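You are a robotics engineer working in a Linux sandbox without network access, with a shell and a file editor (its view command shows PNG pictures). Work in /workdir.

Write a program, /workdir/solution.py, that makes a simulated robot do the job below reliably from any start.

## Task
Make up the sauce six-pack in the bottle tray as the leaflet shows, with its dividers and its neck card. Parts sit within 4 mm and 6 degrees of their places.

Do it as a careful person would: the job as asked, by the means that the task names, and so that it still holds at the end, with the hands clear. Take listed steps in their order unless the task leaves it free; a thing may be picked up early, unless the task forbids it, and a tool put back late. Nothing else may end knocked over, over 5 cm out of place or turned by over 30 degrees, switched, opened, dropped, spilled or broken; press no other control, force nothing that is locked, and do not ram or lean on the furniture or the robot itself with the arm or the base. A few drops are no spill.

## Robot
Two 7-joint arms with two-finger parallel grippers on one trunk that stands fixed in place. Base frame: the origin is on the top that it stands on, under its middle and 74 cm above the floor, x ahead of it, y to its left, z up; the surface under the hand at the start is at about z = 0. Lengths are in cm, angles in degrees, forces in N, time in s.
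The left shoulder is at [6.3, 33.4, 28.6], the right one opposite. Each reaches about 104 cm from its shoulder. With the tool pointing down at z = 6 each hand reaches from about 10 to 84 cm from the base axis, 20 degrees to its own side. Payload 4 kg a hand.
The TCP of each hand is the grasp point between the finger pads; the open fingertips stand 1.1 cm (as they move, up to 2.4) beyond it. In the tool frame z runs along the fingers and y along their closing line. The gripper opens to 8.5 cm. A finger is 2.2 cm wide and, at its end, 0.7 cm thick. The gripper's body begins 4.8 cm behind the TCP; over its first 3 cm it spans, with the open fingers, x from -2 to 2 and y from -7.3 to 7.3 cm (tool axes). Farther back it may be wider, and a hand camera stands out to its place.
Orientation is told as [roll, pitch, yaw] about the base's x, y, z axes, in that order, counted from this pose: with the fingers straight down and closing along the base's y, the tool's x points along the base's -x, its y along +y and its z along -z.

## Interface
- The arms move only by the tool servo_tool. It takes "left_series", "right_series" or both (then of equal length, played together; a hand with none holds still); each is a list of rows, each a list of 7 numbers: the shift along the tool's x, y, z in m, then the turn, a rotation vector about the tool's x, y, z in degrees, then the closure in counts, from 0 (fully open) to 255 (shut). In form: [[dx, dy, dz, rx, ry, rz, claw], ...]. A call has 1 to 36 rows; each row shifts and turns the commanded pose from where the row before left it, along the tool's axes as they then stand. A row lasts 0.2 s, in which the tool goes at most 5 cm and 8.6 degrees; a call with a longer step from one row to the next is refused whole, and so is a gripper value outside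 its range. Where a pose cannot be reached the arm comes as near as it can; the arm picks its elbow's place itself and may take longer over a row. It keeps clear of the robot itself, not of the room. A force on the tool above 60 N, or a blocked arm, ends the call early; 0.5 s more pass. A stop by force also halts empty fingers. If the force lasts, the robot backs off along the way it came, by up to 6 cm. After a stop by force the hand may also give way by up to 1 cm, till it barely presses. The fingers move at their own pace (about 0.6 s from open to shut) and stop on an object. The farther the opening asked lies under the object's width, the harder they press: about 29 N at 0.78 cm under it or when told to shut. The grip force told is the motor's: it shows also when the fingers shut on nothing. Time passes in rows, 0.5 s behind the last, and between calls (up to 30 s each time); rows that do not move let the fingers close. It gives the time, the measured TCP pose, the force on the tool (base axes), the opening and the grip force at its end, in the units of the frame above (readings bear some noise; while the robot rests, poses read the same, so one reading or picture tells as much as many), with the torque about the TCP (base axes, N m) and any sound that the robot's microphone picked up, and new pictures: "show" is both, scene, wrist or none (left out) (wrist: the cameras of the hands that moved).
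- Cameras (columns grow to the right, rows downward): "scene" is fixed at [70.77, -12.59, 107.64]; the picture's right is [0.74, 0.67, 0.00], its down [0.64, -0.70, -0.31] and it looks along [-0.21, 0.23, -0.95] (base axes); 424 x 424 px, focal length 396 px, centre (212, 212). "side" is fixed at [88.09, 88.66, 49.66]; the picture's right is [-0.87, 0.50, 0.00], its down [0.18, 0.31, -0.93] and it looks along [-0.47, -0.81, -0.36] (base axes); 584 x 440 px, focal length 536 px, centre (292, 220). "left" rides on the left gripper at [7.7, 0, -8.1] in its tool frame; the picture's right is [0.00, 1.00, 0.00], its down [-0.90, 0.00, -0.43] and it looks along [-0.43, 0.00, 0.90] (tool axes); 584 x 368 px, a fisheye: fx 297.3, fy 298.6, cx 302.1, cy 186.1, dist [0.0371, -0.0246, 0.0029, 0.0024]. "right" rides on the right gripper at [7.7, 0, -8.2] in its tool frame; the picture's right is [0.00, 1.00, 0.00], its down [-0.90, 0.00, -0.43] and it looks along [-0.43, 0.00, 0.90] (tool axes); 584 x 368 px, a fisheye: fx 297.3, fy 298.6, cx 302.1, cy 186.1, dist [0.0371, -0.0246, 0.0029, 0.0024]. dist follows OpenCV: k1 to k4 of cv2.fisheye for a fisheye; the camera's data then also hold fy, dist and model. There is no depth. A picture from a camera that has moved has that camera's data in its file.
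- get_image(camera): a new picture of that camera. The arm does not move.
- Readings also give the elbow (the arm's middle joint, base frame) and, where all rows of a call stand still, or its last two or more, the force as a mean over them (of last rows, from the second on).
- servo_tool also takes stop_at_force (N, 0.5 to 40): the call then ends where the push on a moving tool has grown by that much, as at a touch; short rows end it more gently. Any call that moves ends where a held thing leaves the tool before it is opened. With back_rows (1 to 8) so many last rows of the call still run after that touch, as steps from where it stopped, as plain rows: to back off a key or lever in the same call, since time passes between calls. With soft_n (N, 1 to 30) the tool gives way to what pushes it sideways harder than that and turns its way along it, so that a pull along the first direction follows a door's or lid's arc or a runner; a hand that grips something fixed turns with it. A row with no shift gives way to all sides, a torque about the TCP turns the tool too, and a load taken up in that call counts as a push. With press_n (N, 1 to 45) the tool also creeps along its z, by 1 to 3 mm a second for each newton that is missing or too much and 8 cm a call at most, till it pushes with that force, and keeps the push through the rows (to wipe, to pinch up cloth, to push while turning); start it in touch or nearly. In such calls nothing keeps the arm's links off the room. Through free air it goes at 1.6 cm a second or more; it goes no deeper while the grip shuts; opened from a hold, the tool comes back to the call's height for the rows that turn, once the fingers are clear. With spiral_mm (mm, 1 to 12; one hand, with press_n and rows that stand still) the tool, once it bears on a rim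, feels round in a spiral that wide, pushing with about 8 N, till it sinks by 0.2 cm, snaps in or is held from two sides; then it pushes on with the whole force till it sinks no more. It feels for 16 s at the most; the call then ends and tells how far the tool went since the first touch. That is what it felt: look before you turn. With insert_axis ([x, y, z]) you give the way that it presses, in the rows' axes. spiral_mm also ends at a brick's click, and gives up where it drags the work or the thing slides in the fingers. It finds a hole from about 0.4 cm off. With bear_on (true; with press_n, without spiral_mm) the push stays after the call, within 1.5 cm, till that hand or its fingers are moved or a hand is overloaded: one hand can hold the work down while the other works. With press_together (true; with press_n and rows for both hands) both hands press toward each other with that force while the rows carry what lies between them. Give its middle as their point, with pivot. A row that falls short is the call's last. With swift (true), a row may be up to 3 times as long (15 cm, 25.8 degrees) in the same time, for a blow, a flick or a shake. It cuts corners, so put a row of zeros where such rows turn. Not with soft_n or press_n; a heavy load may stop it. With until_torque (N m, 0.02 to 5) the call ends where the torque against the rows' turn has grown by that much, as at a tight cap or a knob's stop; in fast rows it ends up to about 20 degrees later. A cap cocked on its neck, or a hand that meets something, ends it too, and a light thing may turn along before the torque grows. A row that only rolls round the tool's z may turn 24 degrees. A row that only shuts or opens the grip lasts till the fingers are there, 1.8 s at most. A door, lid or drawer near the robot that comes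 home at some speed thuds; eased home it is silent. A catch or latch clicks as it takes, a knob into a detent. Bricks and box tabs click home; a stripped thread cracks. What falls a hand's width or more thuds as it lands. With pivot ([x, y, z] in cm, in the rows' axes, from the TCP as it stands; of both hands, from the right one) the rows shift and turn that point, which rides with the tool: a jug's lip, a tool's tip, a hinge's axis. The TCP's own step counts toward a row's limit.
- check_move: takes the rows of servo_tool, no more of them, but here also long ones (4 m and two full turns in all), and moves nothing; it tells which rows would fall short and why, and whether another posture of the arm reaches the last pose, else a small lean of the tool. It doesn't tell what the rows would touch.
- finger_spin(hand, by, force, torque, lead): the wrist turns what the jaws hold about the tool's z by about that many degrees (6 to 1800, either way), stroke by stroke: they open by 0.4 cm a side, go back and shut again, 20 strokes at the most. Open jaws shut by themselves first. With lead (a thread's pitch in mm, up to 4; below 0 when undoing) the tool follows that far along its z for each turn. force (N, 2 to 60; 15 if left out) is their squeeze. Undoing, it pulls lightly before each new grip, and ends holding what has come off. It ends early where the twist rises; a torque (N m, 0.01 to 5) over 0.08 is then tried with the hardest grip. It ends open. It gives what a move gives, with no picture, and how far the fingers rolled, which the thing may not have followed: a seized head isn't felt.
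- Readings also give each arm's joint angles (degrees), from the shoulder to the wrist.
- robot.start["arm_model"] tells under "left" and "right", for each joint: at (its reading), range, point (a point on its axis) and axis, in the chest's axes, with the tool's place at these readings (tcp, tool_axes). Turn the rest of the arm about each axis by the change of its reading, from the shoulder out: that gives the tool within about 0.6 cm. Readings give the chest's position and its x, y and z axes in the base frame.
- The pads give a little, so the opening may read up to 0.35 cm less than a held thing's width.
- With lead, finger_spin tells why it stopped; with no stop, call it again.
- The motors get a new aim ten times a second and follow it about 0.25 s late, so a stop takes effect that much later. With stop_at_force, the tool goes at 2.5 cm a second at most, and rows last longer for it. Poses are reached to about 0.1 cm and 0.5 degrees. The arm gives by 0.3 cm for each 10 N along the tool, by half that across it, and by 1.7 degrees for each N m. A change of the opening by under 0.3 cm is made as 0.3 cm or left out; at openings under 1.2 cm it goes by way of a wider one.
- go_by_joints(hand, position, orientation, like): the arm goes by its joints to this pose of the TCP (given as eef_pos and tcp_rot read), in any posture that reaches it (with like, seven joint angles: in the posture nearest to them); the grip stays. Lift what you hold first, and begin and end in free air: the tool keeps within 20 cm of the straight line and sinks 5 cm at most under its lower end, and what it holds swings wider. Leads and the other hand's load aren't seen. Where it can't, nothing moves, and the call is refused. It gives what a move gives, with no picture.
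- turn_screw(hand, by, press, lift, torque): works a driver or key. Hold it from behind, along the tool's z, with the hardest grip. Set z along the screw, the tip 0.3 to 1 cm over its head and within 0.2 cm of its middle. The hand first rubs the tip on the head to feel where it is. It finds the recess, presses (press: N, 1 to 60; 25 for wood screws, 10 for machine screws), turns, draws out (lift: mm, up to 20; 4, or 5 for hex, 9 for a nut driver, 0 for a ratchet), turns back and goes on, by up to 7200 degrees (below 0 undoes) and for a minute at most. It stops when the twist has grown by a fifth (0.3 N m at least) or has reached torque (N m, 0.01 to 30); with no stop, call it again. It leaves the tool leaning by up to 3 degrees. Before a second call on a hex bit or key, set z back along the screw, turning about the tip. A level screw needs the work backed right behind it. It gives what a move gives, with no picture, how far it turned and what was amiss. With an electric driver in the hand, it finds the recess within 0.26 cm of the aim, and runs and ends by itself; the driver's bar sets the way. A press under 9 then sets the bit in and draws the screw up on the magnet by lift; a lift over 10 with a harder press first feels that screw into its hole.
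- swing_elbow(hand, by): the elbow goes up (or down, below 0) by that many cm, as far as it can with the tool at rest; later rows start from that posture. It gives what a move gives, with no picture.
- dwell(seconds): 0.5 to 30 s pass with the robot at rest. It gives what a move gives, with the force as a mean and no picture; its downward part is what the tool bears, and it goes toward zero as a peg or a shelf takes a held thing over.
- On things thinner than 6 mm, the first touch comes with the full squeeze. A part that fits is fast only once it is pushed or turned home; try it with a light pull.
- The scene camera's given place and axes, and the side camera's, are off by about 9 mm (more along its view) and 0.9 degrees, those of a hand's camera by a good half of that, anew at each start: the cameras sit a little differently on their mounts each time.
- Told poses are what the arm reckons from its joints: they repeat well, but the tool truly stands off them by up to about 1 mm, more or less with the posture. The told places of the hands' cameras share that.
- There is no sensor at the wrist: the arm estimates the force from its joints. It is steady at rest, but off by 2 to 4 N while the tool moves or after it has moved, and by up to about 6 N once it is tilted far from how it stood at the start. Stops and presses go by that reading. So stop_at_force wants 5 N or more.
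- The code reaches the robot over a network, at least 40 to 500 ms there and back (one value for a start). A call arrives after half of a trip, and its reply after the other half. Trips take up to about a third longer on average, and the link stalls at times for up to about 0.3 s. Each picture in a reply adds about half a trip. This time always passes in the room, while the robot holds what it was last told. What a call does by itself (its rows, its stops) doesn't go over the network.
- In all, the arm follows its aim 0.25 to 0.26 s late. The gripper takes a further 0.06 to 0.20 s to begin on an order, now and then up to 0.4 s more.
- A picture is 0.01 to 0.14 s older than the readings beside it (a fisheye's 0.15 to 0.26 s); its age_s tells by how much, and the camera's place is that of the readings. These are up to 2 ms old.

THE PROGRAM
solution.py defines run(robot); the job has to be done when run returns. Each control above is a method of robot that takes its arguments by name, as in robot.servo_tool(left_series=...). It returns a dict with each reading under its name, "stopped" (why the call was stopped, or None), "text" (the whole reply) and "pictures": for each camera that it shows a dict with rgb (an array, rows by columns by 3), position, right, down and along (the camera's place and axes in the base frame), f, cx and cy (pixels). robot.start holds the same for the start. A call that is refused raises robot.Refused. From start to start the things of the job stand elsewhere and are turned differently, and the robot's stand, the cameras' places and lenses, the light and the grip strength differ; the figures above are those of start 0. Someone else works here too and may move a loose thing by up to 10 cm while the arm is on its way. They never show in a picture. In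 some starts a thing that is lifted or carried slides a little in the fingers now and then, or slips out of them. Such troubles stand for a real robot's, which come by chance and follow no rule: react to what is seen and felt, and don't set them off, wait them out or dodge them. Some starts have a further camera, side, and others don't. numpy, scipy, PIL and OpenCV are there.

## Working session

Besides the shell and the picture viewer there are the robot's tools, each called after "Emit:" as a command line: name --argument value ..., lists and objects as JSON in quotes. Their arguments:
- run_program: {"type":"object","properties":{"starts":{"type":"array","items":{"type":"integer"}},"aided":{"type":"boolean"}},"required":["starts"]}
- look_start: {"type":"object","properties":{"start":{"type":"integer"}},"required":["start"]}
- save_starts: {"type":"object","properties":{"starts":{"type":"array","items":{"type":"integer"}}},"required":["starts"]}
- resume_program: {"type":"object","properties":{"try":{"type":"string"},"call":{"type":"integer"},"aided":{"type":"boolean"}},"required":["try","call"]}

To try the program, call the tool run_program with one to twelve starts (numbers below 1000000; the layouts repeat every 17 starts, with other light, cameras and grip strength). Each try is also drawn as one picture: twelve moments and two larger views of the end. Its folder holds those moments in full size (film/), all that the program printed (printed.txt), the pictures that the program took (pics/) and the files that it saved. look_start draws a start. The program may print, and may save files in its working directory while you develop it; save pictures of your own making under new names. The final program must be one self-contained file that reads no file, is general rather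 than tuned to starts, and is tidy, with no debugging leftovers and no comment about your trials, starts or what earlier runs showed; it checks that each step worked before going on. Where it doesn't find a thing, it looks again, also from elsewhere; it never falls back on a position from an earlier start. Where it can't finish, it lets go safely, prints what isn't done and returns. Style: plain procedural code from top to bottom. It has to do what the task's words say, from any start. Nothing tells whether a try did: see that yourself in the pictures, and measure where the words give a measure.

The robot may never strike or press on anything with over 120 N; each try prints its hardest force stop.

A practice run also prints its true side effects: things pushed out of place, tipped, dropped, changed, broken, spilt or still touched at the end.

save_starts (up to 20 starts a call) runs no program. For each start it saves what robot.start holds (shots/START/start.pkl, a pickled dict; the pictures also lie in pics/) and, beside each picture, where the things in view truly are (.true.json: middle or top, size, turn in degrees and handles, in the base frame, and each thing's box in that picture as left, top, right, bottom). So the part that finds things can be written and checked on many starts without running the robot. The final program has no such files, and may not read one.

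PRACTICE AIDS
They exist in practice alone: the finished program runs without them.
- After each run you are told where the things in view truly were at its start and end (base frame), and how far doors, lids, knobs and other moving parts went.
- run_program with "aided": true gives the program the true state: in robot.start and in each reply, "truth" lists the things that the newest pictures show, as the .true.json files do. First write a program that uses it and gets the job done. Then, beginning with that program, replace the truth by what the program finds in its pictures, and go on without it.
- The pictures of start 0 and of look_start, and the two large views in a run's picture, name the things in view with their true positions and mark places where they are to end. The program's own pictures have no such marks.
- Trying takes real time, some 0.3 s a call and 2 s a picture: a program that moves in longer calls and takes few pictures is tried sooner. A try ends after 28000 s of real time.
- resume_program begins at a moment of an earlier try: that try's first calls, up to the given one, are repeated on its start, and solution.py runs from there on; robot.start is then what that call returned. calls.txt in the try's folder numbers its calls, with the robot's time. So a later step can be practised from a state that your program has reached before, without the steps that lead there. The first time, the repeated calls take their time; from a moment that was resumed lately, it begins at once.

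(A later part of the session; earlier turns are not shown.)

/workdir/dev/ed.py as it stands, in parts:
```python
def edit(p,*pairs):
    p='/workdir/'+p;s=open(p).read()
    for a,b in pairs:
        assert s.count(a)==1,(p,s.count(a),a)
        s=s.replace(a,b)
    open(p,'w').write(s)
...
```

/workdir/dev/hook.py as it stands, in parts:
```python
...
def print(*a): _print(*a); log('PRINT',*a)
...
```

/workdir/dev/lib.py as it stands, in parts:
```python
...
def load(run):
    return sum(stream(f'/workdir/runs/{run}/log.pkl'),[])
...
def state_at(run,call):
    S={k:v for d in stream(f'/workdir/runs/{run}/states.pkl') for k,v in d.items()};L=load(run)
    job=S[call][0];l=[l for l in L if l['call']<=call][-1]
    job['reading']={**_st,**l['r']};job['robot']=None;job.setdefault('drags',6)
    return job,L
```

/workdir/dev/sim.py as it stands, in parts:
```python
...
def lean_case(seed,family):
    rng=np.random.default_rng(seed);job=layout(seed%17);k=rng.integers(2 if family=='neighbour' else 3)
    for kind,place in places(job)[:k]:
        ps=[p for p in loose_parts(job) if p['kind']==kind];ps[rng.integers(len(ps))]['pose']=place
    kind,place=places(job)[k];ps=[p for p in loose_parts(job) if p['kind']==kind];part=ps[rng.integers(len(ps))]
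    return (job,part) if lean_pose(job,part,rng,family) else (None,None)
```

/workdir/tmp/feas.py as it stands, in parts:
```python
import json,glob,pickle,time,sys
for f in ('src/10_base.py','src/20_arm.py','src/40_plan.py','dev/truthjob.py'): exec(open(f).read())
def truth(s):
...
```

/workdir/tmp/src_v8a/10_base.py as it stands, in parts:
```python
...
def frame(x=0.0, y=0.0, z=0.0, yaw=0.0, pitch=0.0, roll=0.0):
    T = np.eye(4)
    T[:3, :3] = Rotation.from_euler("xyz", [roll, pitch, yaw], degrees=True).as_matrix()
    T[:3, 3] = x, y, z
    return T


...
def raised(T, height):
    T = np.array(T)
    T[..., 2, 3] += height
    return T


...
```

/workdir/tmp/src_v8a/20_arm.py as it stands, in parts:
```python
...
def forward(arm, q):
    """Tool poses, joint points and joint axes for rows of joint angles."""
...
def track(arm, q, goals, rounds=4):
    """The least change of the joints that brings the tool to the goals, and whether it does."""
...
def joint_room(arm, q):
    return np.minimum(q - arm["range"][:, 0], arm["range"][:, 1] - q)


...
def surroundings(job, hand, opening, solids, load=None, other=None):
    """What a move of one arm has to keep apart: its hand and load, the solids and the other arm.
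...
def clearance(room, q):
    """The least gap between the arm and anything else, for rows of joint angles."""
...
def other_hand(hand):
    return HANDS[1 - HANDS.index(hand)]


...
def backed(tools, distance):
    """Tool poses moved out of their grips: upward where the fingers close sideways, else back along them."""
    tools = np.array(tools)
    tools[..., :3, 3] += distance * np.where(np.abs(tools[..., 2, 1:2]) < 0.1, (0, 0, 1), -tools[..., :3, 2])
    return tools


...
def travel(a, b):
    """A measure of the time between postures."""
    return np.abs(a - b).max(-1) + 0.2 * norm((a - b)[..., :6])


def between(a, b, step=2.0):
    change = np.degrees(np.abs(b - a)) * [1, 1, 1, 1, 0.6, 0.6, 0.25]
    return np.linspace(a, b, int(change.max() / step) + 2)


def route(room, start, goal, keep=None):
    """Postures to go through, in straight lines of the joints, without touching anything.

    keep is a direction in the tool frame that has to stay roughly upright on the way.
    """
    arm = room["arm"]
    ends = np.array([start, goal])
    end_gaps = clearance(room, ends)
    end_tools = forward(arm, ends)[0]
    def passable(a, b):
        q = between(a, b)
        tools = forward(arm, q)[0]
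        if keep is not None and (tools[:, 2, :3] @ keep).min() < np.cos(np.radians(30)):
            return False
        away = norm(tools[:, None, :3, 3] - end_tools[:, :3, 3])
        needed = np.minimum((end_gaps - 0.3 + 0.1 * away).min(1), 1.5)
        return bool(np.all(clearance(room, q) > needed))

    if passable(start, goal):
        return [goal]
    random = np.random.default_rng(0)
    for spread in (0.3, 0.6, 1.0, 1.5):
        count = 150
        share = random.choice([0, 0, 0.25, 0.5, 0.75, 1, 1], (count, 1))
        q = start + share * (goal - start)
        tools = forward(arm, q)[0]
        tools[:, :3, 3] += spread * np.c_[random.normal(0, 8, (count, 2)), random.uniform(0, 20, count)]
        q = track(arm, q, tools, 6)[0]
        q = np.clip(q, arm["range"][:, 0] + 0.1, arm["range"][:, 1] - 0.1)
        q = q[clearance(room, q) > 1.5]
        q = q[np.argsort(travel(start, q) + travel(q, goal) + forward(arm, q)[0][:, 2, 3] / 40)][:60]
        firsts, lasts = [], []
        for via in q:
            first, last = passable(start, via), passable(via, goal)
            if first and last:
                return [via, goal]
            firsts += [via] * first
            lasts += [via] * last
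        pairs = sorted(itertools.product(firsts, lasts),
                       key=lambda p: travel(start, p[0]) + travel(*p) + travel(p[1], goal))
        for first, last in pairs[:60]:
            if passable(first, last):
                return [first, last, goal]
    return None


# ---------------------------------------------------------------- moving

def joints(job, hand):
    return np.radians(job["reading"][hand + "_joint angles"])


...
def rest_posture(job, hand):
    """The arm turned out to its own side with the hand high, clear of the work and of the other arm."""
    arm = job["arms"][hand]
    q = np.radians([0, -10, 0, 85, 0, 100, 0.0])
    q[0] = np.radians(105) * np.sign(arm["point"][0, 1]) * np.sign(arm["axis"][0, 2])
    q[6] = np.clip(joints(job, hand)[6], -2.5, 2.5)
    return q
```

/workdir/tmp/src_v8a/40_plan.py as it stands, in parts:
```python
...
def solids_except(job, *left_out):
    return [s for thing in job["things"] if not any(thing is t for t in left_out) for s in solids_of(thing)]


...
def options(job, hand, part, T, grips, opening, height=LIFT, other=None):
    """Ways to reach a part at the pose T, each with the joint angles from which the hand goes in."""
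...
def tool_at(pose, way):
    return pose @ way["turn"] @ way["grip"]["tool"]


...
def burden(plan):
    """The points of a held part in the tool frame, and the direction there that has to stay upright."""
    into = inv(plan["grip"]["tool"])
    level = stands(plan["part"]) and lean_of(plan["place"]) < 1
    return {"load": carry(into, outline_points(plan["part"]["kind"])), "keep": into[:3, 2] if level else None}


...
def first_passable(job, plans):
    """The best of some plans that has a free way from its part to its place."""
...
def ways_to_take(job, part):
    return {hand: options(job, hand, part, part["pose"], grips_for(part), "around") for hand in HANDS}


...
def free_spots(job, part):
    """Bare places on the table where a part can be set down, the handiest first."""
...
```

```bash
cd /workdir && cat dev/lib.py dev/hook.py dev/inject2.py dev/ed.py tmp/q.py; cat dev/s.sh; ls runs | tail -30
```

```text
import sys,pickle,glob,time
sys.path.insert(0,'/workdir/dev')
from mont import mont
from PIL import Image
for f in sorted(glob.glob('/workdir/src/*.py')): exec(compile(open(f).read(),f,'exec'))
exec(open('/workdir/dev/truthjob.py').read())
def show(ims,cols,scale=1.0,name='tmp/m.png'): Image.fromarray(mont(ims,cols,scale)).save(name)
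def draw(view,things,reach=4,S=2):
    im=cv2.resize(view['rgb'],None,fx=S,fy=S,interpolation=cv2.INTER_CUBIC)
    for t in things:
        m,_,_=sightings(view,t,reach);P=seen_points(view,t)
        for uv,e in zip(project(view,carry(t['pose'],P)),m):
            c=(255,0,255) if np.isnan(e) else (0,255,0) if abs(e)<1 else (255,128,0)
            cv2.circle(im,tuple(np.rint((uv+.5)*S-.5).astype(int).tolist()),1,c,-1)
    return im
_st=pickle.load(open('/workdir/shots/0/start.pkl','rb'));ARMS={h:arm_model(_st,h) for h in HANDS}
def logview(l,M):
    balls=np.concatenate([arm_balls(ARMS[h],np.radians(l['r'][h+'_joint angles']))[:(-4 if h==l['cam'] else None)] for h in HANDS])
    return make_view(l['pic'],M[l['cam']],balls)
PAL=np.array([(0,0,0),(0,0,255),(140,80,20),(255,255,255),(0,200,0),(255,0,0),(255,255,0)],np.uint8)
np.set_printoptions(precision=2,suppress=True,linewidth=180)
def calibrated(L):
    first=[l['tag'] for l in L].index('grip')
    ls=L[:first]+[l for l in L[first:] if l['tag']=='tray']
    M={c:np.zeros(6) for c in('left','right','scene')}
    V=[logview(l,M) for l in ls]
    tray=[t for l in L for t in things_from(l['truth']) if t['kind']=='tray'][0];T0=tray['pose']
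    fit(V,[tray],[ON_TABLE],(14,8,4,2,2),list(M.values()))
    return M,tray,T0
def toolof(l):
    return tool_pose({'reading':l['r']},l['cam'])
def load(run):
    return sum(stream(f'/workdir/runs/{run}/log.pkl'),[])
def stream(p):
    f=open(p,'rb')
    while True:
        try: yield pickle.load(f)
        except (EOFError,pickle.UnpicklingError): return
def V(l,mount=None): return make_view(l['pic'],l['mount'] if mount is None else mount,robot_balls({'arms':ARMS,'reading':l['r']},l['cam']))
def img(l): return np.asarray(l['pic']['rgb'])

def seen_points(view,t):
    P,_=outline(view,t['kind'],t['pose']);local=carry(inv(camera_pose(view))@t['pose'],P)
    seen=(local[:,2]>1)&(norm(local)<sample(view['depth'],pixels(view,local))+.5)
    if t['kind'] in COLOURS: seen&=P[:,2]>BOTTLE_SHOULDER
    return P[seen]
def old(things): return [{'kind':t['kind'],'pose':t['pose'],'lost':t.get('lost',t.get('state')=='lost')} for t in things]
def job_at(L,n):
    l=L[n];job=new_job(None,{**_st,**l['r']});job['things']=old(l['things']);job['held']={};job['busy']=l['cam'] if l['cam'] in HANDS else 'left'
    job['edge']=table_edge_in([V(x) for x in L[:11]])
    for k in ('tray','rack'): job[k]=[t for t in job['things'] if t['kind']==k][0]
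    return job
def err(thing,truth):
    c=centre_of(thing);ts=sorted([t for t in truth if kind_of(t['name'])==thing['kind']],key=lambda t:norm(c-t['centre']))
    return f"{thing['kind']} {c} lean {lean_of(thing['pose']):.0f}"+(f" err {c-ts[0]['centre']} tilt {ts[0]['tilt']}" if ts else '')
def state_at(run,call):
    S={k:v for d in stream(f'/workdir/runs/{run}/states.pkl') for k,v in d.items()};L=load(run)
    job=S[call][0];l=[l for l in L if l['call']<=call][-1]
    job['reading']={**_st,**l['r']};job['robot']=None;job.setdefault('drags',6)
    return job,L


# ================================================================ development logging
import pickle, copy, traceback, sys as _sys
LOG=[]; _lf=open('log.pkl','wb'); _sf=open('states.pkl','wb'); _f=open('log.txt','w'); _print=print; _J={}; _TRUTH={}; _N=[0]
np.set_printoptions(precision=2,suppress=True,linewidth=200)
def log(*a): _print(f"[{_J['job']['reading']['t'] if 'job' in _J else 0:6.1f} c{_N[0]}]",*a,file=_f,flush=True)
def print(*a): _print(*a); log('PRINT',*a)
def _kind(name):
    for k in ('long','short','green','red','yellow','card','tray','leaflet'):
        if k in name: return k
_H={'card':3.2,'long':2.9,'short':2.9,'tray':2.6,'leaflet':0,'rack':0}
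def _err(thing):
    c=centre_of(thing)
    ts=sorted(_TRUTH.get(thing['kind'],[]),key=lambda t:norm(np.array(t['centre'])-c))
    s=f"{thing['kind']}{' LOST' if thing['lost'] else ''} at {c.round(2)} yaw {yaw_of(thing['pose']):.1f} lean {lean_of(thing['pose']):.0f}"
    if ts:
        t=ts[0]; s+=f" err {(c-np.array(t['centre'])).round(2)} dyaw {((yaw_of(thing['pose'])-t['yaw']+90)%180-90) if thing['kind'] not in COLOURS else 0:.1f} tilt {t['tilt']}"
    return s
class _Robot:
    def __init__(s,r): s.r=r; s.start=r.start; s.Refused=r.Refused; s.note(r.start)
    def note(s,x):
        if x.get('truth'):
            for k in set(_kind(t['name']) for t in x['truth']): _TRUTH[k]=[t for t in x['truth'] if _kind(t['name'])==k]
            _J['truth']=x['truth']
    def __getattr__(s,n):
        def call(**k):
            _N[0]+=1
            try: x=getattr(s.r,n)(**k)
            except s.r.Refused as e:
                log('REFUSED',n,e); raise
            s.note(x)
            if x.get('stopped'): log('  stopped',n,x['stopped'][:150])
            for l in x.get('text','').split('\n'):
                if l.lower().startswith('sound') : log('  ',l[:120])
            return x
        return call
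def _state(job): return copy.deepcopy({k:v for k,v in job.items() if k not in('robot','tray_views','reading')})
_view_of=view_of
def view_of(job,camera,picture):
    _J['job']=job
    v=_view_of(job,camera,picture)
    LOG.append(0); pickle.dump([dict(cam=camera,pic=picture,r={k:x for k,x in job['reading'].items() if k not in('pictures','truth')},truth=_J.get('truth'),call=_N[0],
        tag='/'.join(f.name for f in traceback.extract_stack()[:-1] if f.name in _TRACED),mount=v['mount'].copy(),things=job['things'])],_lf); _lf.flush()
    v['n']=len(LOG)-1
    return v
_TRACED=set()
def _trace(name,before=None,after=None):
    if name not in globals(): return
    f=globals()[name]; _TRACED.add(name)
    def g(*a,**k):
        if before: log(name,before(*a,**k))
        t=time.process_time()
        try: r=f(*a,**k)
        except Trouble as e:
            log(name,'TROUBLE',e); raise
        if after: log(name,'->',after(r,*a,**k),f'({time.process_time()-t:.1f}s)')
        return r
    globals()[name]=g
_STATES={}
def _keep(job):
    pickle.dump({_N[0]:(_state(job),[v['n'] for v in job.get('tray_views',[])])},_sf); _sf.flush(); return ''
def _plan(p):
    if not p: return None
    if not p['put']: return f"DRAG {p['hand']} {p['shift']} "+_err(p['part'])
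    return (f"{p['hand']} cost {p['cost']:.1f} grip {p['grip']['width']},{p['grip']['around']} lean {180-lean_of(p['grip']['tool']):.0f} to {p['place'][:3,3]} lean {lean_of(p['place']):.0f} | "
        +_err(p['part'])+(' ONWARD '+_plan(p['onward']) if p['onward'] else ''))
_trace('survey',None,lambda r,job:(_err(job['tray']),job['mounts']))
_trace('find_things',None,lambda r,job,views:str(r)+''.join('\n      '+_err(t) for t in job['things']))
_trace('plan_step',lambda job,kind,*a:'======== '+kind+_keep(job),lambda p,*a:_plan(p))
_trace('approach',None,lambda r,job,plan:(bool(r),_err(plan['part'])))
_trace('set_grip',None,lambda r,job,hand,o:(hand,o,r))
_trace('take',None,lambda r,job,plan,*a:opening_of(job,plan['hand']))
_trace('aim_at_tray',None,lambda r,job,plan:twist(inv(tool_at(plan['place'],plan['put']))@r))
_trace('lower',None,lambda r,job,plan,goal,*a:(r,twist(inv(goal)@tool_pose(job,plan['hand'])),job['reading'][plan['hand']+'_ft_force']))
_trace('sits_right',None,lambda r,job,part,hand:(bool(r),len(LOG)-1,_err(part)))
_trace('free_hands',lambda job,*a:_keep(job))
_trace('drag',None,lambda r,job,plan:_err(plan['part']))
_trace('put_aside',lambda job,*a:'')
_trace('find_again',lambda job,thing:_keep(job)+_err(thing),lambda r,job,thing:_err(thing))
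_trace('locate',None,lambda r,job,thing,views,*a:(bool(r),[v['n'] for v in views]))
def _trueoff(job):
    bs=[np.array(t['centre'])*(1,1,0) for k in COLOURS for t in _TRUTH.get(k,[])]
    if len(bs)!=6: return ''
    d=np.array([min([b-p[:3,3]*(1,1,0) for b in bs],key=norm) for k,p in places(job) if k in COLOURS]);return (d-d.mean(0))[:,:2].round(2).tolist()
_trace('stray_bottle',None,lambda r,job:(r[0]['kind'],r[1][:2,3],r[2][:2],round(float(norm(r[2])),2),'true',_trueoff(job)))
_trace('pack_is_whole',None,lambda r,job:r)
_fitted=fitted
def fitted(views,kind,*a,**k):
    r=_fitted(views,kind,*a,**k)
    if len(views)<7: log('    fitted',[v.get('n') for v in views],_err(r[0]),r[1],round(r[2],2))
    return r
_is_gone=is_gone
def is_gone(job,thing,views):
    r=_is_gone(job,thing,views)
    if r: log('  GONE',[v.get('n') for v in views],_err(thing),evidence(scenes(job,views,thing),thing))
    return r
_sits=sits_right
_evidence=evidence
def sits_right(job,part,hand):
    global evidence
    def evidence(v,t):
        r=_evidence(v,t); log('    evidence',np.round(r,1)); return r
    try: return _sits(job,part,hand)
    finally: evidence=_evidence
_run=run
def run(robot):
    try: _run(_Robot(robot))
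    except Exception:
        log(traceback.format_exc()); _print(traceback.format_exc()[-600:])
    finally:
        import resource
        if 'job' in _J: _print('t',_J['job']['reading']['t'],'calls',_N[0],'cpu',round(time.process_time()),'MB',resource.getrusage(resource.RUSAGE_SELF).ru_maxrss//1024)


# ================================================================ practice only: let dividers fall on the rack
_R={}
def _rng(job):
    if 'r' not in _R: _R['r']=np.random.default_rng(int(np.asarray(job['robot'].start['pictures']['scene']['rgb']).sum())+_N[0])
    return _R['r']
_transfer=transfer
def transfer(job,plan):
    rng=_rng(job);part,hand=plan['part'],plan['hand']
    inrack=stands(part) and abs(part['pose'][2,3]-RACK_FLOOR)<.1
    if job['held'] or not inrack or part.get('tested',0)>=2: return _transfer(job,plan)
    part['tested']=part.get('tested',0)+1
    near=[p for p in loose_parts(job) if p is not part and p['kind'] in DIVIDER_HALF and norm(centre_of(p)-centre_of(part))<5]
    T=part['pose'];tool=tool_at(T,plan['take'])
    if near and (part['tested']==2 or rng.random()<.6):
        take(job,plan,1.7);s=np.sign(carry(inv(T),centre_of(near[0]))[1]);y=rng.uniform(-.6,1.2)
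        new=T@frame(rng.normal(0,.4),s*y,1.65,roll=-s*11)
        slide_to(job,hand,new@inv(T)@tool,1.0,stop_at_force=8);log('INJECT lean',part['kind'],round(y,2))
        set_grip(job,hand,1.0);slide_to(job,hand,job['aim'][hand]@frame(z=-5),1.0)
    else:
        take(job,plan,rng.uniform(5,7.5));y=rng.normal(0,.4)
        slide_to(job,hand,T@frame(0,y,0)@inv(T)@job['aim'][hand]);log('INJECT drop',part['kind'],round(y,2))
        set_grip(job,hand,1.1);slide_to(job,hand,raised(job['aim'][hand],4))
    set_grip(job,hand,0)
    raise Trouble(f'INJECT {_N[0]}')
_work_on=work_on
def work_on(job):
    if len(open_steps(job))<=7 and not job['held'] and not any(t['lost'] for t in job['things']): return True
    return _work_on(job)
def edit(p,*pairs):
    p='/workdir/'+p;s=open(p).read()
    for a,b in pairs:
        assert s.count(a)==1,(p,s.count(a),a)
        s=s.replace(a,b)
    open(p,'w').write(s)
def between(p,a,b,new):
    p='/workdir/'+p;s=open(p).read();i=s.index(a);j=s.index(b,i)
    open(p,'w').write(s[:i]+new+s[j:])
exec(open('dev/sim.py').read())
for run,c in (('027_start611',167),('027_start609',172),('027_start606',174)):
    job,L=state_at(run,c);p=plan_step(job,*open_steps(job)[0]);part=p['part']
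    T=tool_at(drag_frame(part),p['take']);R=inv(job['rack']['pose'])
    B=[t for t in loose_parts(job) if t['kind']=='short' and t is not part][0]
    print(run,'tool in rack',(R@T)[:3,3],'z axis',(R@T)[:3,2],'y axis',(R@T)[:3,1],'A',carry(R,centre_of(part)),'B',carry(R,centre_of(B)),'shift',R[:3,:3]@p['shift'])
for run,c in (('027_start600',134),('027_start602',98)):
    job,L=state_at(run,c)
    l=[l for l in L if l['call']<=c][-1];plan=job['held']['left']
    arm=job['arms']['left'];q0=plan['take']['q'][None]
    goal=tool_at(plan['from'],plan['take'])
    q=q0
    for s in np.linspace(7.5,0,6): q,_=track(arm,q,backed(goal,s)[None])
    for s in np.linspace(0,7.5,6): q,ok=track(arm,q,raised(goal,s)[None])
    print(run,'aim',job['aim']['left'][:3,3],'goal',goal[:3,3],np.degrees(q0),np.degrees(q),ok,np.degrees(plan['put']['q']))
    held=burden(plan);job['reading']['right_joint angles']=np.degrees(rest_posture(job,'right'))
    room=surroundings(job,'left',.3,solids_except(job,plan['part']),held['load'])
    print(clearance(room,np.r_[q0,q,plan['put']['q'][None]]),route(room,q[0],plan['put']['q']) is not None,route(room,q0[0],plan['put']['q']) is not None, route(room,q[0],q0[0]) is not None)
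    for t in job['things']:
        if t is not plan['part']:
            g=ball_room(solids_of(t),placed_balls(forward(arm,q)[0],room['balls']))
            if g<3: print('  ',t['kind'],g)
#!/bin/bash
# dev/s.sh RUN_startS [width]: condensed log
grep -v '    fitted' /workdir/runs/$1/log.txt | tail -n +16 | grep -v 'set_grip\|========\|evidence\|locate ->\|free_hands\|aim_at_tray\|find_again [a-z]* LOST\|PRINT Trouble: INJ\|sits_right -> (True\|approach -> (True\| TROUBLE' | sed -e 's/; the commanded.*//' -e 's/ dyaw [-0-9.]*//g' -e 's/  */ /g' -e 's/ yaw [-0-9.]*//g' -e 's/ | .* ONWARD.*/ HANDOVER/' -e 's/ | .*//' -e 's/^\[ *[0-9.]* /[/' | cut -c1-${2:-130}
022_start409
022_start410
022_start411
023_start409
024_start409
025_start409
026_start500
026_start501
026_start502
026_start503
026_start504
026_start505
026_start506
026_start507
026_start508
026_start509
026_start510
026_start511
027_start600
027_start601
027_start602
027_start603
027_start604
027_start605
027_start606
027_start607
027_start608
027_start609
027_start610
027_start611
```

```bash
cd /workdir && cat dev/sim.py tmp/n.py tmp/a.py tmp/e.py dev/inject.py dev/sum.py
```

```text
exec(open('/workdir/dev/lib.py').read())
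import json
def layout(n):
    tr={}
    for f in glob.glob(f'/workdir/shots/{n}/pics/*.true.json'):
        j=json.load(open(f))
        for t in (j['things'] if isinstance(j,dict) else j): tr[t['name'],tuple(np.round(t['centre']))]=t
    st=pickle.load(open(f'/workdir/shots/{n}/start.pkl','rb'))
    job=new_job(None,dict(st));job['things']=things_from(list(tr.values()));job['held']={};job['busy']='left';job['mounts']={};job['drags']=10
    for k in ('tray','rack'): job[k]=[t for t in job['things'] if t['kind']==k][0]
    job['edge']=EDGES[n]
    for h in HANDS: job['reading'][h+'_joint angles']=np.degrees(rest_posture(job,h))
    return job
EDGES={n:np.array([(-5,-45,0),(70,-45,0),(70,85,0),(-5,85,0)],float) for n in range(17)}
def apply(job,plan):
    s=''
    if not plan['put']:
        plan['part']['pose']=dragged(job,plan['part'],plan['shift']*(.8 if plan['grip'].get('hovers') else 1));job['drags']-=1
        return f"{plan['hand'][0]}{'PUSH' if plan['grip'].get('hovers') else 'RUB' if plan['grip']['cost']>20 else 'DRAG'}{plan['shift'][:2].round(0)}"
    while plan:
        h=plan['hand'];job['busy']=h
        job['reading'][h+'_joint angles']=np.degrees(plan['put']['q']);job['reading'][other_hand(h)+'_joint angles']=np.degrees(rest_posture(job,other_hand(h)))
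        plan['part']['pose']=plan['place']
        fin=any(sits_at(plan['part'],*st) for st in places(job))
        s+=f"{h[0]}{plan['cost']:.0f}({plan['grip']['width']},{plan['grip']['around']})"+('' if fin else '>' if plan['onward'] else '_' if lean_of(plan['place'])>45 else '^')
        plan=plan['onward']
    return s

def fall(job,part,rng,spread=9):
    """drop somewhere between its place and the tray"""
    kind=part['kind']
    for _ in range(2000):
        a,b=centre_of(part),centre_of(job['tray'])
        p=a+(b-a)*rng.choice([0,rng.uniform()])+rng.normal(0,spread,3);yaw=rng.uniform(0,360)
        if kind=='card':
            T=frame(p[0],p[1],0,yaw)@(frame(z=0.15)@frame(0,0,0,roll=0) if rng.uniform()<0 else frame(z=4.0,roll=128.8))
        else: T=frame(p[0],p[1])@lying(kind,yaw)
        pts=carry(T,np.concatenate([outline_points(kind),np.concatenate(SHAPES[kind])]))
        sol=solids_except(job,part)+job['fixed']+[solid(job['tray']['pose'],(-8,8),(-5,5),(0,5))]
        if distance_to(sol,pts,table=False).min()>0.1 and inside_edge(job['edge'],pts).min()>1:
            part['pose']=T;return

def topview(job,part,S=8,half=25):
    c=centre_of(part);xs=np.arange(-half,half,1/S);G=np.stack(np.meshgrid(c[0]+xs,c[1]-xs),-1)
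    im=np.zeros((len(xs),len(xs),3),np.uint8)
    for z,col in ((0.3,60),(1.5,100),(4,150),(8,200),(14,255)):
        P=np.dstack([G,np.full(G.shape[:2],z)]);im[distance_to(solids_except(job,part)+job['fixed'],P,table=False)<0.05]=col
    pts=carry(part['pose'],np.concatenate(SHAPES[part['kind']]))
    cv2.polylines(im,[cv2.convexHull((np.c_[pts[:,0]-c[0]+half,half-(pts[:,1]-c[1])]*S).astype(np.int32))],True,(255,0,0),2)
    return im
def case(seed,kinds):
    rng=np.random.default_rng(seed);n=seed%17;job=layout(n)
    k=rng.choice([i for i,(kind,_) in enumerate(STEPS) if kind in kinds])
    for kind,place in places(job)[:k]:
        [p for p in loose_parts(job) if p['kind']==kind][0]['pose']=place
    kind,place=places(job)[k];part=[p for p in loose_parts(job) if p['kind']==kind][0]
    fall(job,part,rng,9 if kind in COLOURS else 5)
    return job,part


def lean_pose(job,part,rng,family):
    """a divider that leans on something"""
    rack,tray=job['rack']['pose'],job['tray']['pose'];H=DIVIDER_HEIGHT
    others=[p for p in loose_parts(job) if p['kind'] in DIVIDER_HALF and p is not part]
    own=carry(inv(rack),centre_of(part))[1]
    for _ in range(3000):
        s=rng.choice([-1,1]);x=rng.normal(0,1.2);flip=frame(yaw=rng.choice([0,180]))
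        if family=='neighbour':   # foot on the rack, top on a neighbour
            ys=[carry(inv(rack),centre_of(p))[1] for p in others]
            if not ys: return False
            y=min(ys,key=lambda y:abs(y-own));s=np.sign(y-own);d=rng.uniform(1.6,5.2)
            if abs(y-own)>5: return False
            a=np.arctan2(d,4.4) if d<3.78 else np.arcsin(d/H)
            T=rack@frame(x,y-s*(d+.33),2.1,roll=-s*np.degrees(a))
        elif family=='rackside':  # foot on the table, on the rack's edge
            d=rng.uniform(1.0,5.0);a=np.arctan2(d,2.0)
            side=rng.choice([0,0,90])
            T=rack@frame(yaw=side)@frame(x,-s*((5.6 if not side else 4)+d+.2/np.cos(a)*np.cos(a)),.15+.1,roll=-s*np.degrees(a))
        elif family=='racktop':
            T=rack@frame(x,own+rng.uniform(-3,3),2.02)@lying(part['kind'],rng.normal(0,12)+rng.choice([0,180]))
        elif family=='trayside':  # foot on the frame or table, top on the outer wall
            side=rng.choice([0,90]);w=TRAY[1] if not side else TRAY[0];d=rng.uniform(2.2,5.5)
            a=np.arcsin(d/H) if d>2.6 else np.arctan2(d,5.1)
            T=tray@frame(yaw=side)@frame(rng.normal(0,3),-s*(w+d+.2),.2,roll=-s*np.degrees(a))
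        elif family=='traytop':
            T=tray@frame(rng.normal(0,3),rng.normal(0,2.5),6.12 if len(open_steps(job))<10 else 5.22)@lying(part['kind'],rng.uniform(0,360))
        elif family=='trayin':
            d=rng.uniform(1.2,4.3);a=np.arcsin(d/H) if d>2.9 else np.arctan2(d,4.9)
            if part['kind']=='long':
                if rng.random()<.5: T=tray@frame(0,rng.uniform(-3,3),5.4,roll=rng.uniform(-80,80))@frame(z=-3.1)
                else: T=tray@frame(s*1.3,rng.uniform(-2,2),3.35,yaw=rng.normal(0,5),pitch=-s*19)@frame(roll=rng.choice([-90,90]))@frame(z=-2.9)
            elif rng.random()<.5: T=tray@frame(x,s*(TRAY[1]-.55-d),.72,roll=-s*np.degrees(a))
            else: T=tray@frame(x,s*(.4+d),.72,roll=s*np.degrees(a))
        T=T@flip
        pts=carry(T,np.array([(a,0,z) for a in np.linspace(-1,1,25)*(DIVIDER_HALF[part['kind']]-1) for z in np.linspace(0,H,15)]))
        if distance_to(solids_except(job,part)+job['fixed'],pts,table=False).min()>0.0 and inside_edge(job['edge'],pts).min()>1:
            part['pose']=T;return True
    return False
def lean_case(seed,family):
    rng=np.random.default_rng(seed);job=layout(seed%17);k=rng.integers(2 if family=='neighbour' else 3)
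    for kind,place in places(job)[:k]:
        ps=[p for p in loose_parts(job) if p['kind']==kind];ps[rng.integers(len(ps))]['pose']=place
    kind,place=places(job)[k];ps=[p for p in loose_parts(job) if p['kind']==kind];part=ps[rng.integers(len(ps))]
    return (job,part) if lean_pose(job,part,rng,family) else (None,None)
exec(open('dev/sim.py').read())
for family in sys.argv[1].split(','):
  good=total=0
  for seed in eval(sys.argv[2]):
    job,part=lean_case(seed,family)
    if not job: continue
    c,l=centre_of(part),lean_of(part['pose']);out=[];t0=time.process_time();ok=False
    try:
        for _ in range(8):
            ok=not any(p is part for p in loose_parts(job))
            if ok: break
            out.append(apply(job,plan_step(job,*open_steps(job)[0])))
    except Trouble as e: out.append('-')
    good+=ok;total+=1
    print('OK ' if ok else 'BAD',family,seed,part['kind'],c.round(0),f'lean {l:.0f}',' '.join(out),f'{time.process_time()-t0:.0f}s',flush=True)
  print('==',family,good,total,flush=True)
exec(open('dev/lib.py').read())
import re
for d in sorted(glob.glob('runs/00[89]_*')):
    r=d.split('/')[-1];ms=re.findall(r'locate -> \(\w+, (\[.*?\])',open(d+'/log.txt').read())
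    if not ms: continue
    L=load(r)
    for m in ms[:3]:
        ns=eval(m)
        if len(ns)>6: continue
        job=job_at(L,ns[0]);views=[V(L[n]) for n in ns];thing=[t for t in job['things'] if t['lost']][0]
        t0=time.time();near=centre_of(thing)*(1,1,0)
        notice_moved(job,views);n=sum(t['lost'] for t in job['things'])
        ok=locate(job,thing,views,near-(28,28,0),near+28)
        print(r,ns[0],n,ok,err(thing,[t for n in ns for t in L[n]['truth']]),round(time.time()-t0,1))
exec(open('dev/sim.py').read())
for n in range(int(sys.argv[1]),17,2):
    job=layout(n);out=[];t0=time.process_time()
    try:
        for _ in range(20):
            if not open_steps(job): break
            out.append(apply(job,plan_step(job,*open_steps(job)[0])))
    except Trouble as e: out.append(str(e))
    print(n,len(job['things']),' '.join(out),f'{time.process_time()-t0:.0f}s',flush=True)


# ================================================================ practice only: let go on the way
_P={'long':.7,'short':.6,'card':.7,'green':.3,'red':.3,'yellow':.35}
_R={}
def _rng(job):
    if 'r' not in _R: _R['r']=np.random.default_rng(int(np.asarray(job['robot'].start['pictures']['scene']['rgb']).sum())+_N[0])
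    return _R['r']
_transfer=transfer
def transfer(job,plan):
    rng=_rng(job);part,hand=plan['part'],plan['hand']
    if job['held'] or part.get('tested') or rng.random()>_P[part['kind']]:
        part['tested']=True
        return _transfer(job,plan)
    part['tested']=True
    take(job,plan)
    share=0 if rng.random()<.25 else rng.uniform(0,1.05)
    if share:
        held=burden(plan);room=surroundings(job,hand,opening_of(job,hand),solids_except(job,part),held['load'])
        way=[joints(job,hand)]+route(room,joints(job,hand),plan['put']['q'],held['keep'])
        x=min(share,.999)*(len(way)-1);i=int(x)
        follow(job,hand,way[1:i+1]+[way[i]+(x-i)*(way[i+1]-way[i])])
    log('INJECT',part['kind'],round(share,2),tool_pose(job,hand)[:3,3])
    set_grip(job,hand,plan['grip']['width']+.8);slide_to(job,hand,raised(job['aim'][hand],4));set_grip(job,hand,0)
    raise Trouble(f'INJECT {_N[0]}')
_plan_step=plan_step
def plan_step(job,kind,place):
    for part in loose_parts(job):
        if part['kind']==kind and not stands(part) and not part.get('dragged'):
            part['dragged']=True
            p=plan_drag(job,part) if _rng(job).random()<.5 else None
            if p:
                job['drags']+=1;log('TEST',_plan(p));return p
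    return _plan_step(job,kind,place)
import sys,glob,re
for d in sorted(glob.glob(f'/workdir/runs/{sys.argv[1]}_*'),key=lambda d:int(re.findall(r'\d+',d)[-1])):
    print('##',d.split('/')[-1])
    try: t=open(d+'/log.txt').read().split('\n')
    except: continue
    for l in t:
        if re.search(r'stopped|PRINT|find_again ->|REFUSED|Traceback|Error|approach -> \(False|sits_right -> \(False|GONE|INJECT|DRAG|drag ->|put_aside|ONWARD|plan_step -> .* grip (4.6|2.6,3.4)|find_things -> \[.+\]$',l): print('  ',l.replace('; the commanded pose is now the measured one','')[:int(sys.argv[2]) if len(sys.argv)>2 else 150])
```

```bash
cd /workdir && export OMP_NUM_THREADS=1 && cat > tmp/q2.py <<'E'
exec(open('dev/sim.py').read())
CASES=[]
for run,c in (('027_start600',134),('027_start602',98)):
    job,L=state_at(run,c)
    plan=job['held']['left']
    arm=job['arms']['left'];q0=plan['take']['q'][None]
    goal=tool_at(plan['from'],plan['take'])
    q=q0
    for s in np.linspace(7.5,0,6): q,_=track(arm,q,backed(goal,s)[None])
    for s in np.linspace(0,7.5,6): q,ok=track(arm,q,raised(goal,s)[None])
    held=burden(plan);job['reading']['right_joint angles']=np.degrees(rest_posture(job,'right'))
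    room=surroundings(job,'left',.3,solids_except(job,plan['part']),held['load'])
    CASES.append((room,q[0],plan['put']['q'],None))
    print(run,np.degrees(q[0]),np.degrees(plan['put']['q']),forward(arm,np.r_[q,plan['put']['q'][None]])[0][:,:3,3])
    line=between(q[0],plan['put']['q'])[::5]
    print(clearance(room,line)); print(forward(arm,line)[0][:,:3,3].round(0).T)
    t=time.time();print(route(room,q[0],plan['put']['q']),time.time()-t)
pickle.dump(CASES,open('tmp/routes.pkl','wb'))
E
python tmp/q2.py; grep -n "finds no" runs/027_start606/log.txt | head; dev/s.sh 027_start606 150 | tail -30
```

```text
027_start600 [-106.4    44.48  -31.85  108.85  -17.8    64.12   10.88] [ 80.7   76.23  30.06  22.25  21.17 106.62 130.43] [[ 24.83  57.93  13.74]
 [ 41.3  -18.92  16.92]]
[ 4.56  2.73  1.12  0.12 -1.48 -2.26 -4.15 -5.36 -7.04 -6.79 -5.9  -5.24 -4.11 -4.38 -2.85 -0.46  4.12  5.58  5.54]
[[ 25.  27.  30.  32.  35.  38.  41.  44.  47.  50.  52.  55.  57.  58.  59.  58.  56.  52.  47.]
 [ 58.  58.  57.  57.  56.  54.  53.  51.  48.  45.  41.  36.  31.  25.  18.  10.   2.  -6. -13.]
 [ 14.  12.  11.  10.   8.   7.   6.   5.   5.   5.   5.   5.   6.   6.   8.   9.  11.  13.  15.]]
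None 5.922179222106934
027_start602 [-86.21  45.64   0.45 112.18 -42.13  71.07  45.02] [ 87.88  43.92   0.05 101.89  65.97  62.98  99.2 ] [[ 27.23  57.42  11.29]
 [ 32.77 -11.47  14.94]]
[ 4.    2.75  1.37  1.28  1.77  1.92  0.6  -0.   -1.03 -1.21 -0.85 -1.94 -4.09 -5.26 -4.84 -0.77  3.51  6.22]
[[27. 28. 29. 28. 28. 28. 28. 29. 30. 32. 35. 38. 40. 42. 43. 43. 40. 36.]
 [57. 53. 49. 46. 44. 42. 41. 40. 39. 38. 36. 33. 29. 23. 17.  9.  1. -7.]
 [11. 10.  9.  9.  8.  8.  7.  7.  7.  7.  7.  8.  8.  9. 10. 11. 13. 14.]]
None 5.021554946899414
352:[ 788.2 c339] approach TROUBLE the right arm finds no free way
353:[ 788.2 c339] PRINT Trouble: the right arm finds no free way.
357:[ 796.0 c340] approach TROUBLE the right arm finds no free way
358:[ 796.0 c340] PRINT Trouble: the right arm finds no free way.
362:[ 803.7 c341] approach TROUBLE the right arm finds no free way
363:[ 803.7 c341] PRINT Trouble: the right arm finds no free way.
[c198] find_again -> short at [17.24 6.08 4.54] lean 36 err [-0.06 -0.12 0.14] tilt 36 (4.9s)
[c198] plan_step -> left cost 16.0 grip 0.3,2.0 lean 20 to [50. 0. 13.] lean 45 HANDOVER
[c209] approach -> (False, 'short at [17.37 6.27 4.16] lean 34 err [ 0.07 0.07 -0.24] tilt 36') (0.7s)
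[c209] plan_step -> left cost 14.5 grip 0.3,2.0 lean 20 to [50. 0. 13.] lean 45 HANDOVER
[c222] PRINT Trouble: the short divider is not in the hand.
[c237] find_again -> short at [17.43 6.11 4.5 ] lean 32 err [ 0.03 0.01 -0. ] tilt 34 (4.3s)
[c237] plan_step -> left cost 14.3 grip 0.3,2.0 lean 20 to [50. 0. 13.] lean 45 HANDOVER
[c245] approach -> (False, 'short at [17.73 5.9 4.07] lean 23 err [ 0.33 -0.2 -0.43] tilt 34') (0.6s)
[c245] plan_step -> left cost 12.9 grip 0.3,2.0 lean 20 to [50. 0. 13.] lean 45 HANDOVER
[c253] approach -> (False, 'short LOST at [17.73 5.9 4.07] lean 23 err [ 0.33 -0.2 -0.43] tilt 34') (0.5s)
[c265] find_again -> short at [17.44 6.08 4.52] lean 33 err [ 0.04 -0.02 0.02] tilt 34 (4.5s)
[c265] plan_step -> left cost 14.4 grip 0.3,2.0 lean 20 to [50. 0. 13.] lean 45 HANDOVER
[c276] PRINT Trouble: the short divider is not in the hand.
[c291] find_again -> short at [17.63 6.03 4.45] lean 33 err [ 0.13 -0.07 -0.05] tilt 32 (4.3s)
[c291] plan_step -> left cost 14.4 grip 0.3,2.0 lean 20 to [50. 0. 13.] lean 45 HANDOVER
[c299] approach -> (False, 'short at [17.83 5.79 4.32] lean 25 err [ 0.33 -0.31 -0.18] tilt 32') (0.5s)
[c299] plan_step -> left cost 13.0 grip 0.3,2.0 lean 20 to [50. 0. 13.] lean 45 HANDOVER
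[c307] approach -> (False, 'short LOST at [17.83 5.79 4.32] lean 25 err [ 0.33 -0.31 -0.18] tilt 32') (0.6s)
[c319] find_again -> short at [17.55 6.06 4.53] lean 33 err [ 0.05 -0.04 0.03] tilt 32 (4.3s)
[c319] plan_step -> left cost 14.3 grip 0.3,2.0 lean 20 to [50. 0. 13.] lean 45 HANDOVER
[c324] GONE [118, 119, 120] short at [20.44 6.52 3.4 ] lean 0 err [ 1.84 1.02 -0.1 ] tilt 7 (2.71087908744812, 5.822795867919922)
[c324] approach -> (False, 'short at [17.55 6.06 4.53] lean 33 err [ 0.05 -0.04 0.03] tilt 32') (0.5s)
[c336] find_again -> short at [18.44 5.53 2.62] lean 9 err [-0.16 0.03 -0.88] tilt 7 (4.1s)
[c336] plan_step -> right cost 19.7 grip 5.8,7.4 lean 90 to [50. 0. 13.] lean 45 HANDOVER
[c339] PRINT Trouble: the right arm finds no free way.
[c339] plan_step -> right cost 18.7 grip 5.8,7.4 lean 90 to [50. 0. 13.] lean 45 HANDOVER
[c340] PRINT Trouble: the right arm finds no free way.
[c340] plan_step -> right cost 18.7 grip 5.8,7.4 lean 90 to [50. 0. 13.] lean 45 HANDOVER
[c341] PRINT Trouble: the right arm finds no free way.
[c343] PRINT Not in place: short divider, short divider, green bottle, green bottle, red bottle, red bottle, yellow bottle, yellow bottle, neck card.
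```

```bash
cd /workdir && export OMP_NUM_THREADS=1 && python - <<'E'
import sys;sys.path.insert(0,'dev')
from ed import *
between('src/20_arm.py','    if passable(start, goal):','# ---------------------------------------------------------------- moving','''    if passable(start, goal):
        return [goal]
    random = np.random.default_rng(0)
    sides = [[start]], [[goal]]
    for spread in (0.3, 0.6, 1.0, 1.5, 2.0, 2.5):
        vias = postures_near(room, start, goal, spread, random)
        for branching, via in itertools.product((False, True), vias):
            joined = []
            for side in sides:
                ways = [way for way in side if way[-1] is via]
                nearest = sorted(side[1:], key=lambda way: travel(way[-1], via))[:2] if branching else side[:1]
                for way in [] if ways else nearest:
                    if passable(way[-1], via):
                        ways.append(way + [via])
                        side += ways
                        break
                joined += ways
            if len(joined) == 2:
                return joined[0][1:] + joined[1][-2::-1]
    return None


''')
edit('src/20_arm.py',('def route(room','''def postures_near(room, start, goal, spread, random):
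    """Free postures above and beside the straight line between two, the handiest first."""
    arm, count = room["arm"], 150
    q = start + random.choice([0, 0, 0.25, 0.5, 0.75, 1, 1], (count, 1)) * (goal - start)
    tools = forward(arm, q)[0]
    tools[:, :3, 3] += spread * np.c_[random.normal(0, 8, (count, 2)), random.uniform(0, 20, count)]
    q = np.clip(track(arm, q, tools, 6)[0], arm["range"][:, 0] + 0.1, arm["range"][:, 1] - 0.1)
    q = q[clearance(room, q) > 1.5]
    return list(q[np.argsort(travel(start, q) + travel(q, goal) + forward(arm, q)[0][:, 2, 3] / 40)][:60])


def route(room'''))
E
cat > tmp/q3.py <<'E'
exec(open('dev/sim.py').read())
for room,a,b,k in pickle.load(open('tmp/routes.pkl','rb')):
    t=time.time();w=route(room,a,b,k);print(None if w is None else (len(w),forward(room['arm'],np.array(w))[0][:,:3,3].round(0).tolist()),time.time()-t)
E
python tmp/q3.py
```

```text
(4, [[40.0, 63.0, 26.0], [39.0, 66.0, 15.0], [67.0, 56.0, 16.0], [41.0, -19.0, 17.0]]) 5.309396743774414
(4, [[28.0, 32.0, 15.0], [30.0, 26.0, 13.0], [20.0, 24.0, 26.0], [33.0, -11.0, 15.0]]) 6.3668129444122314
```

```bash
cd /workdir && export OMP_NUM_THREADS=1 && cat > tmp/q4.py <<'E'
exec(open('dev/sim.py').read())
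import os
if not os.path.exists('tmp/routes2.pkl'):
    C=pickle.load(open('tmp/routes.pkl','rb'))
    for seed in range(400):
        job,part=lean_case(seed,['neighbour','rackside','racktop'][seed%3])
        if not job: continue
        rng=np.random.default_rng(seed)
        for hand,ways in ways_to_take(job,part).items():
            if not ways: continue
            w=ways[rng.integers(len(ways))]
            spots=free_spots(job,part)[:10];T=spots[rng.integers(len(spots))] if rng.random()<.5 else frame(40,0,13,roll=45 if hand=='left' else -45)
            puts=options(job,hand,part,T,[w['grip']],'release')
            plan={'part':part,'grip':w['grip'],'place':T}
            if puts and rng.random()<.6:
                room=surroundings(job,hand,.3,solids_except(job,part),burden(plan)['load']);a,b=w['q'],puts[rng.integers(len(puts))]['q']
            else:
                room=surroundings(job,hand,w['grip']['around'],solids_except(job));a,b=rest_posture(job,hand),w['q']
            if clearance(room,between(a,b)).min()<-2 and clearance(room,np.array([a,b])).min()>0: C.append((room,a,b,None))
        if len(C)>50: break
    pickle.dump(C,open('tmp/routes2.pkl','wb'))
C=pickle.load(open('tmp/routes2.pkl','rb'))
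new=route
src=open('tmp/src_v8a/20_arm.py').read();src=src[src.index('def route'):src.index('# ---------------------------------------------------------------- moving')]
exec(src);oldr=route
exec(src.replace("        for first, last in pairs[:60]:","        lifted=track(arm,ends,raised(end_tools,20*spread),6)[0]\n        if joint_room(arm,lifted).min()>.05 and passable(start,lifted[0]) and passable(lifted[1],goal): pairs.insert(0,lifted)\n        for first, last in pairs[:60]:"));lift=route
for name,f in (('old',oldr),('lift',lift),('tree',new))[int(sys.argv[1]):int(sys.argv[2])]:
    t=time.time();out=[]
    for room,a,b,k in C:
        w=f(room,a,b,k);out.append(np.nan if w is None else sum(travel(x,y) for x,y in zip([a]+w,w))/travel(a,b))
    print(name,len(C),np.isnan(out).sum(),round(time.time()-t),np.round(out,1),flush=True)
E
timeout 500 python tmp/q4.py 0 0; (timeout 550 python tmp/q4.py 0 2 > tmp/q4a.txt &  timeout 550 python tmp/q4.py 2 3; wait; cat tmp/q4a.txt)
```

```text
tree 51 4 165 [1.2 1.1 1.1 1.1 1.1 1.2 1.  1.3 1.1 1.1 1.5 1.1 1.2 1.2 1.  1.  1.  1.1 1.1 1.2 1.  1.1 1.1 1.2 1.1 1.1 1.  1.  1.1 1.  1.1 1.5 nan 1.2 1.1 1.7 nan 1.2 1.1 1.  1.  1.1 1.2 1.1
 1.1 1.1 1.1 1.1 1.  nan nan]
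old 51 16 124 [nan nan nan 1.1 1.1 nan 1.  nan 1.1 1.1 nan 1.1 1.1 1.2 1.  1.  1.  1.1 1.  nan 1.  1.1 1.1 1.3 1.  1.1 1.  1.  1.1 1.  1.1 nan nan nan 1.1 nan nan nan 1.  1.  1.  1.  1.1 1.1
 1.1 nan 1.1 1.1 1.  nan nan]
lift 51 15 120 [nan nan nan 1.1 1.2 nan 1.  nan 1.1 1.1 nan 1.1 1.1 1.8 1.1 1.  1.  1.1 1.  nan 1.  1.1 1.1 2.  1.  1.1 1.  1.  1.1 1.  1.1 nan nan nan 1.1 1.9 nan nan 1.  1.  1.  1.  1.1 1.1
 1.1 nan 1.1 1.1 1.  nan nan]
```

```bash
cd /workdir && export OMP_NUM_THREADS=1 && python - <<'E'
import sys;sys.path.insert(0,'dev')
from ed import *
between('src/20_arm.py','    if passable(start, goal):','# ---------------------------------------------------------------- moving','''    def reach(ways, via, branching):
        """Add a way to a posture: straight from the end where the ways begin, or branching off the nearest ones."""
        if not any(way[-1] is via for way in ways):
            stems = sorted(ways[1:], key=lambda way: travel(way[-1], via))[:2] if branching else ways[:1]
            ways += itertools.islice((way + [via] for way in stems if passable(way[-1], via)), 1)
        return next((way for way in ways if way[-1] is via), None)

    if passable(start, goal):
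        return [goal]
    random = np.random.default_rng(0)
    from_start, from_goal = [[start]], [[goal]]
    for spread in (0.3, 0.6, 1.0, 1.5, 2.0, 2.5):
        for branching, via in itertools.product((False, True), postures_near(room, start, goal, spread, random)):
            first, last = reach(from_start, via, branching), reach(from_goal, via, branching)
            if first and last:
                return first[1:] + last[-2::-1]
    return None


''')
between('src/40_plan.py','def first_passable','def ways_to_take','''def first_passable(job, plans):
    """The best of some plans that has a free way to its part, and from there to its place."""
    for plan in sorted(plans, key=lambda plan: plan["cost"])[:6]:
        hand, grip, held = plan["hand"], plan["grip"], burden(plan)
        other = rest_posture(job, other_hand(hand))
        empty = surroundings(job, hand, grip["around"], solids_except(job), other=other)
        laden = surroundings(job, hand, grip["width"], solids_except(job, plan["part"]), held["load"], other)
        if (route(empty, joints(job, hand), plan["take"]["q"])
                and route(laden, plan["take"]["q"], plan["put"]["q"], held["keep"])):
            return plan
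    return None


''')
E
python tmp/q3.py
cat dev/truthjob.py | head -40; grep -c 'locate ->' runs/01[236]_*/log.txt runs/027*/log.txt | awk -F: '{s[substr($1,6,3)]+=$2} END{for(k in s)print k,s[k]}'; df -h /workdir | tail -1
```

```text
(4, [[40.0, 63.0, 26.0], [39.0, 66.0, 15.0], [67.0, 56.0, 16.0], [41.0, -19.0, 17.0]]) 5.280636787414551
(4, [[28.0, 32.0, 15.0], [30.0, 26.0, 13.0], [20.0, 24.0, 26.0], [33.0, -11.0, 15.0]]) 6.334702491760254
def kind_of(name):
    for k in ('long','short','green','red','yellow','card','tray','leaflet'):
        if k in name: return k
def things_from(truth):
    out=[]
    for t in truth:
        out.append({'lost':False,'kind':kind_of(t['name']),'pose':frame(t['centre'][0],t['centre'][1],t['foot_top_z'][0],t['yaw'])})
    tray=[t for t in out if t['kind']=='tray']
    if tray: out.append({'lost':False,'kind':'rack','pose':tray[0]['pose']@frame(-25,5)})
    return out
def new_job(robot,start):
    job={'robot':robot,'reading':start,'arms':{h:arm_model(start,h) for h in HANDS},'claw':{h:0 for h in HANDS},'busy':None}
    job['fixed']=fixed_solids(job['arms']);job['aim']={h:tool_pose(job,h) for h in HANDS}
    return job
012 15
013 36
016 82
027 86
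/dev/vda        252G   12G   70G  15% /
```

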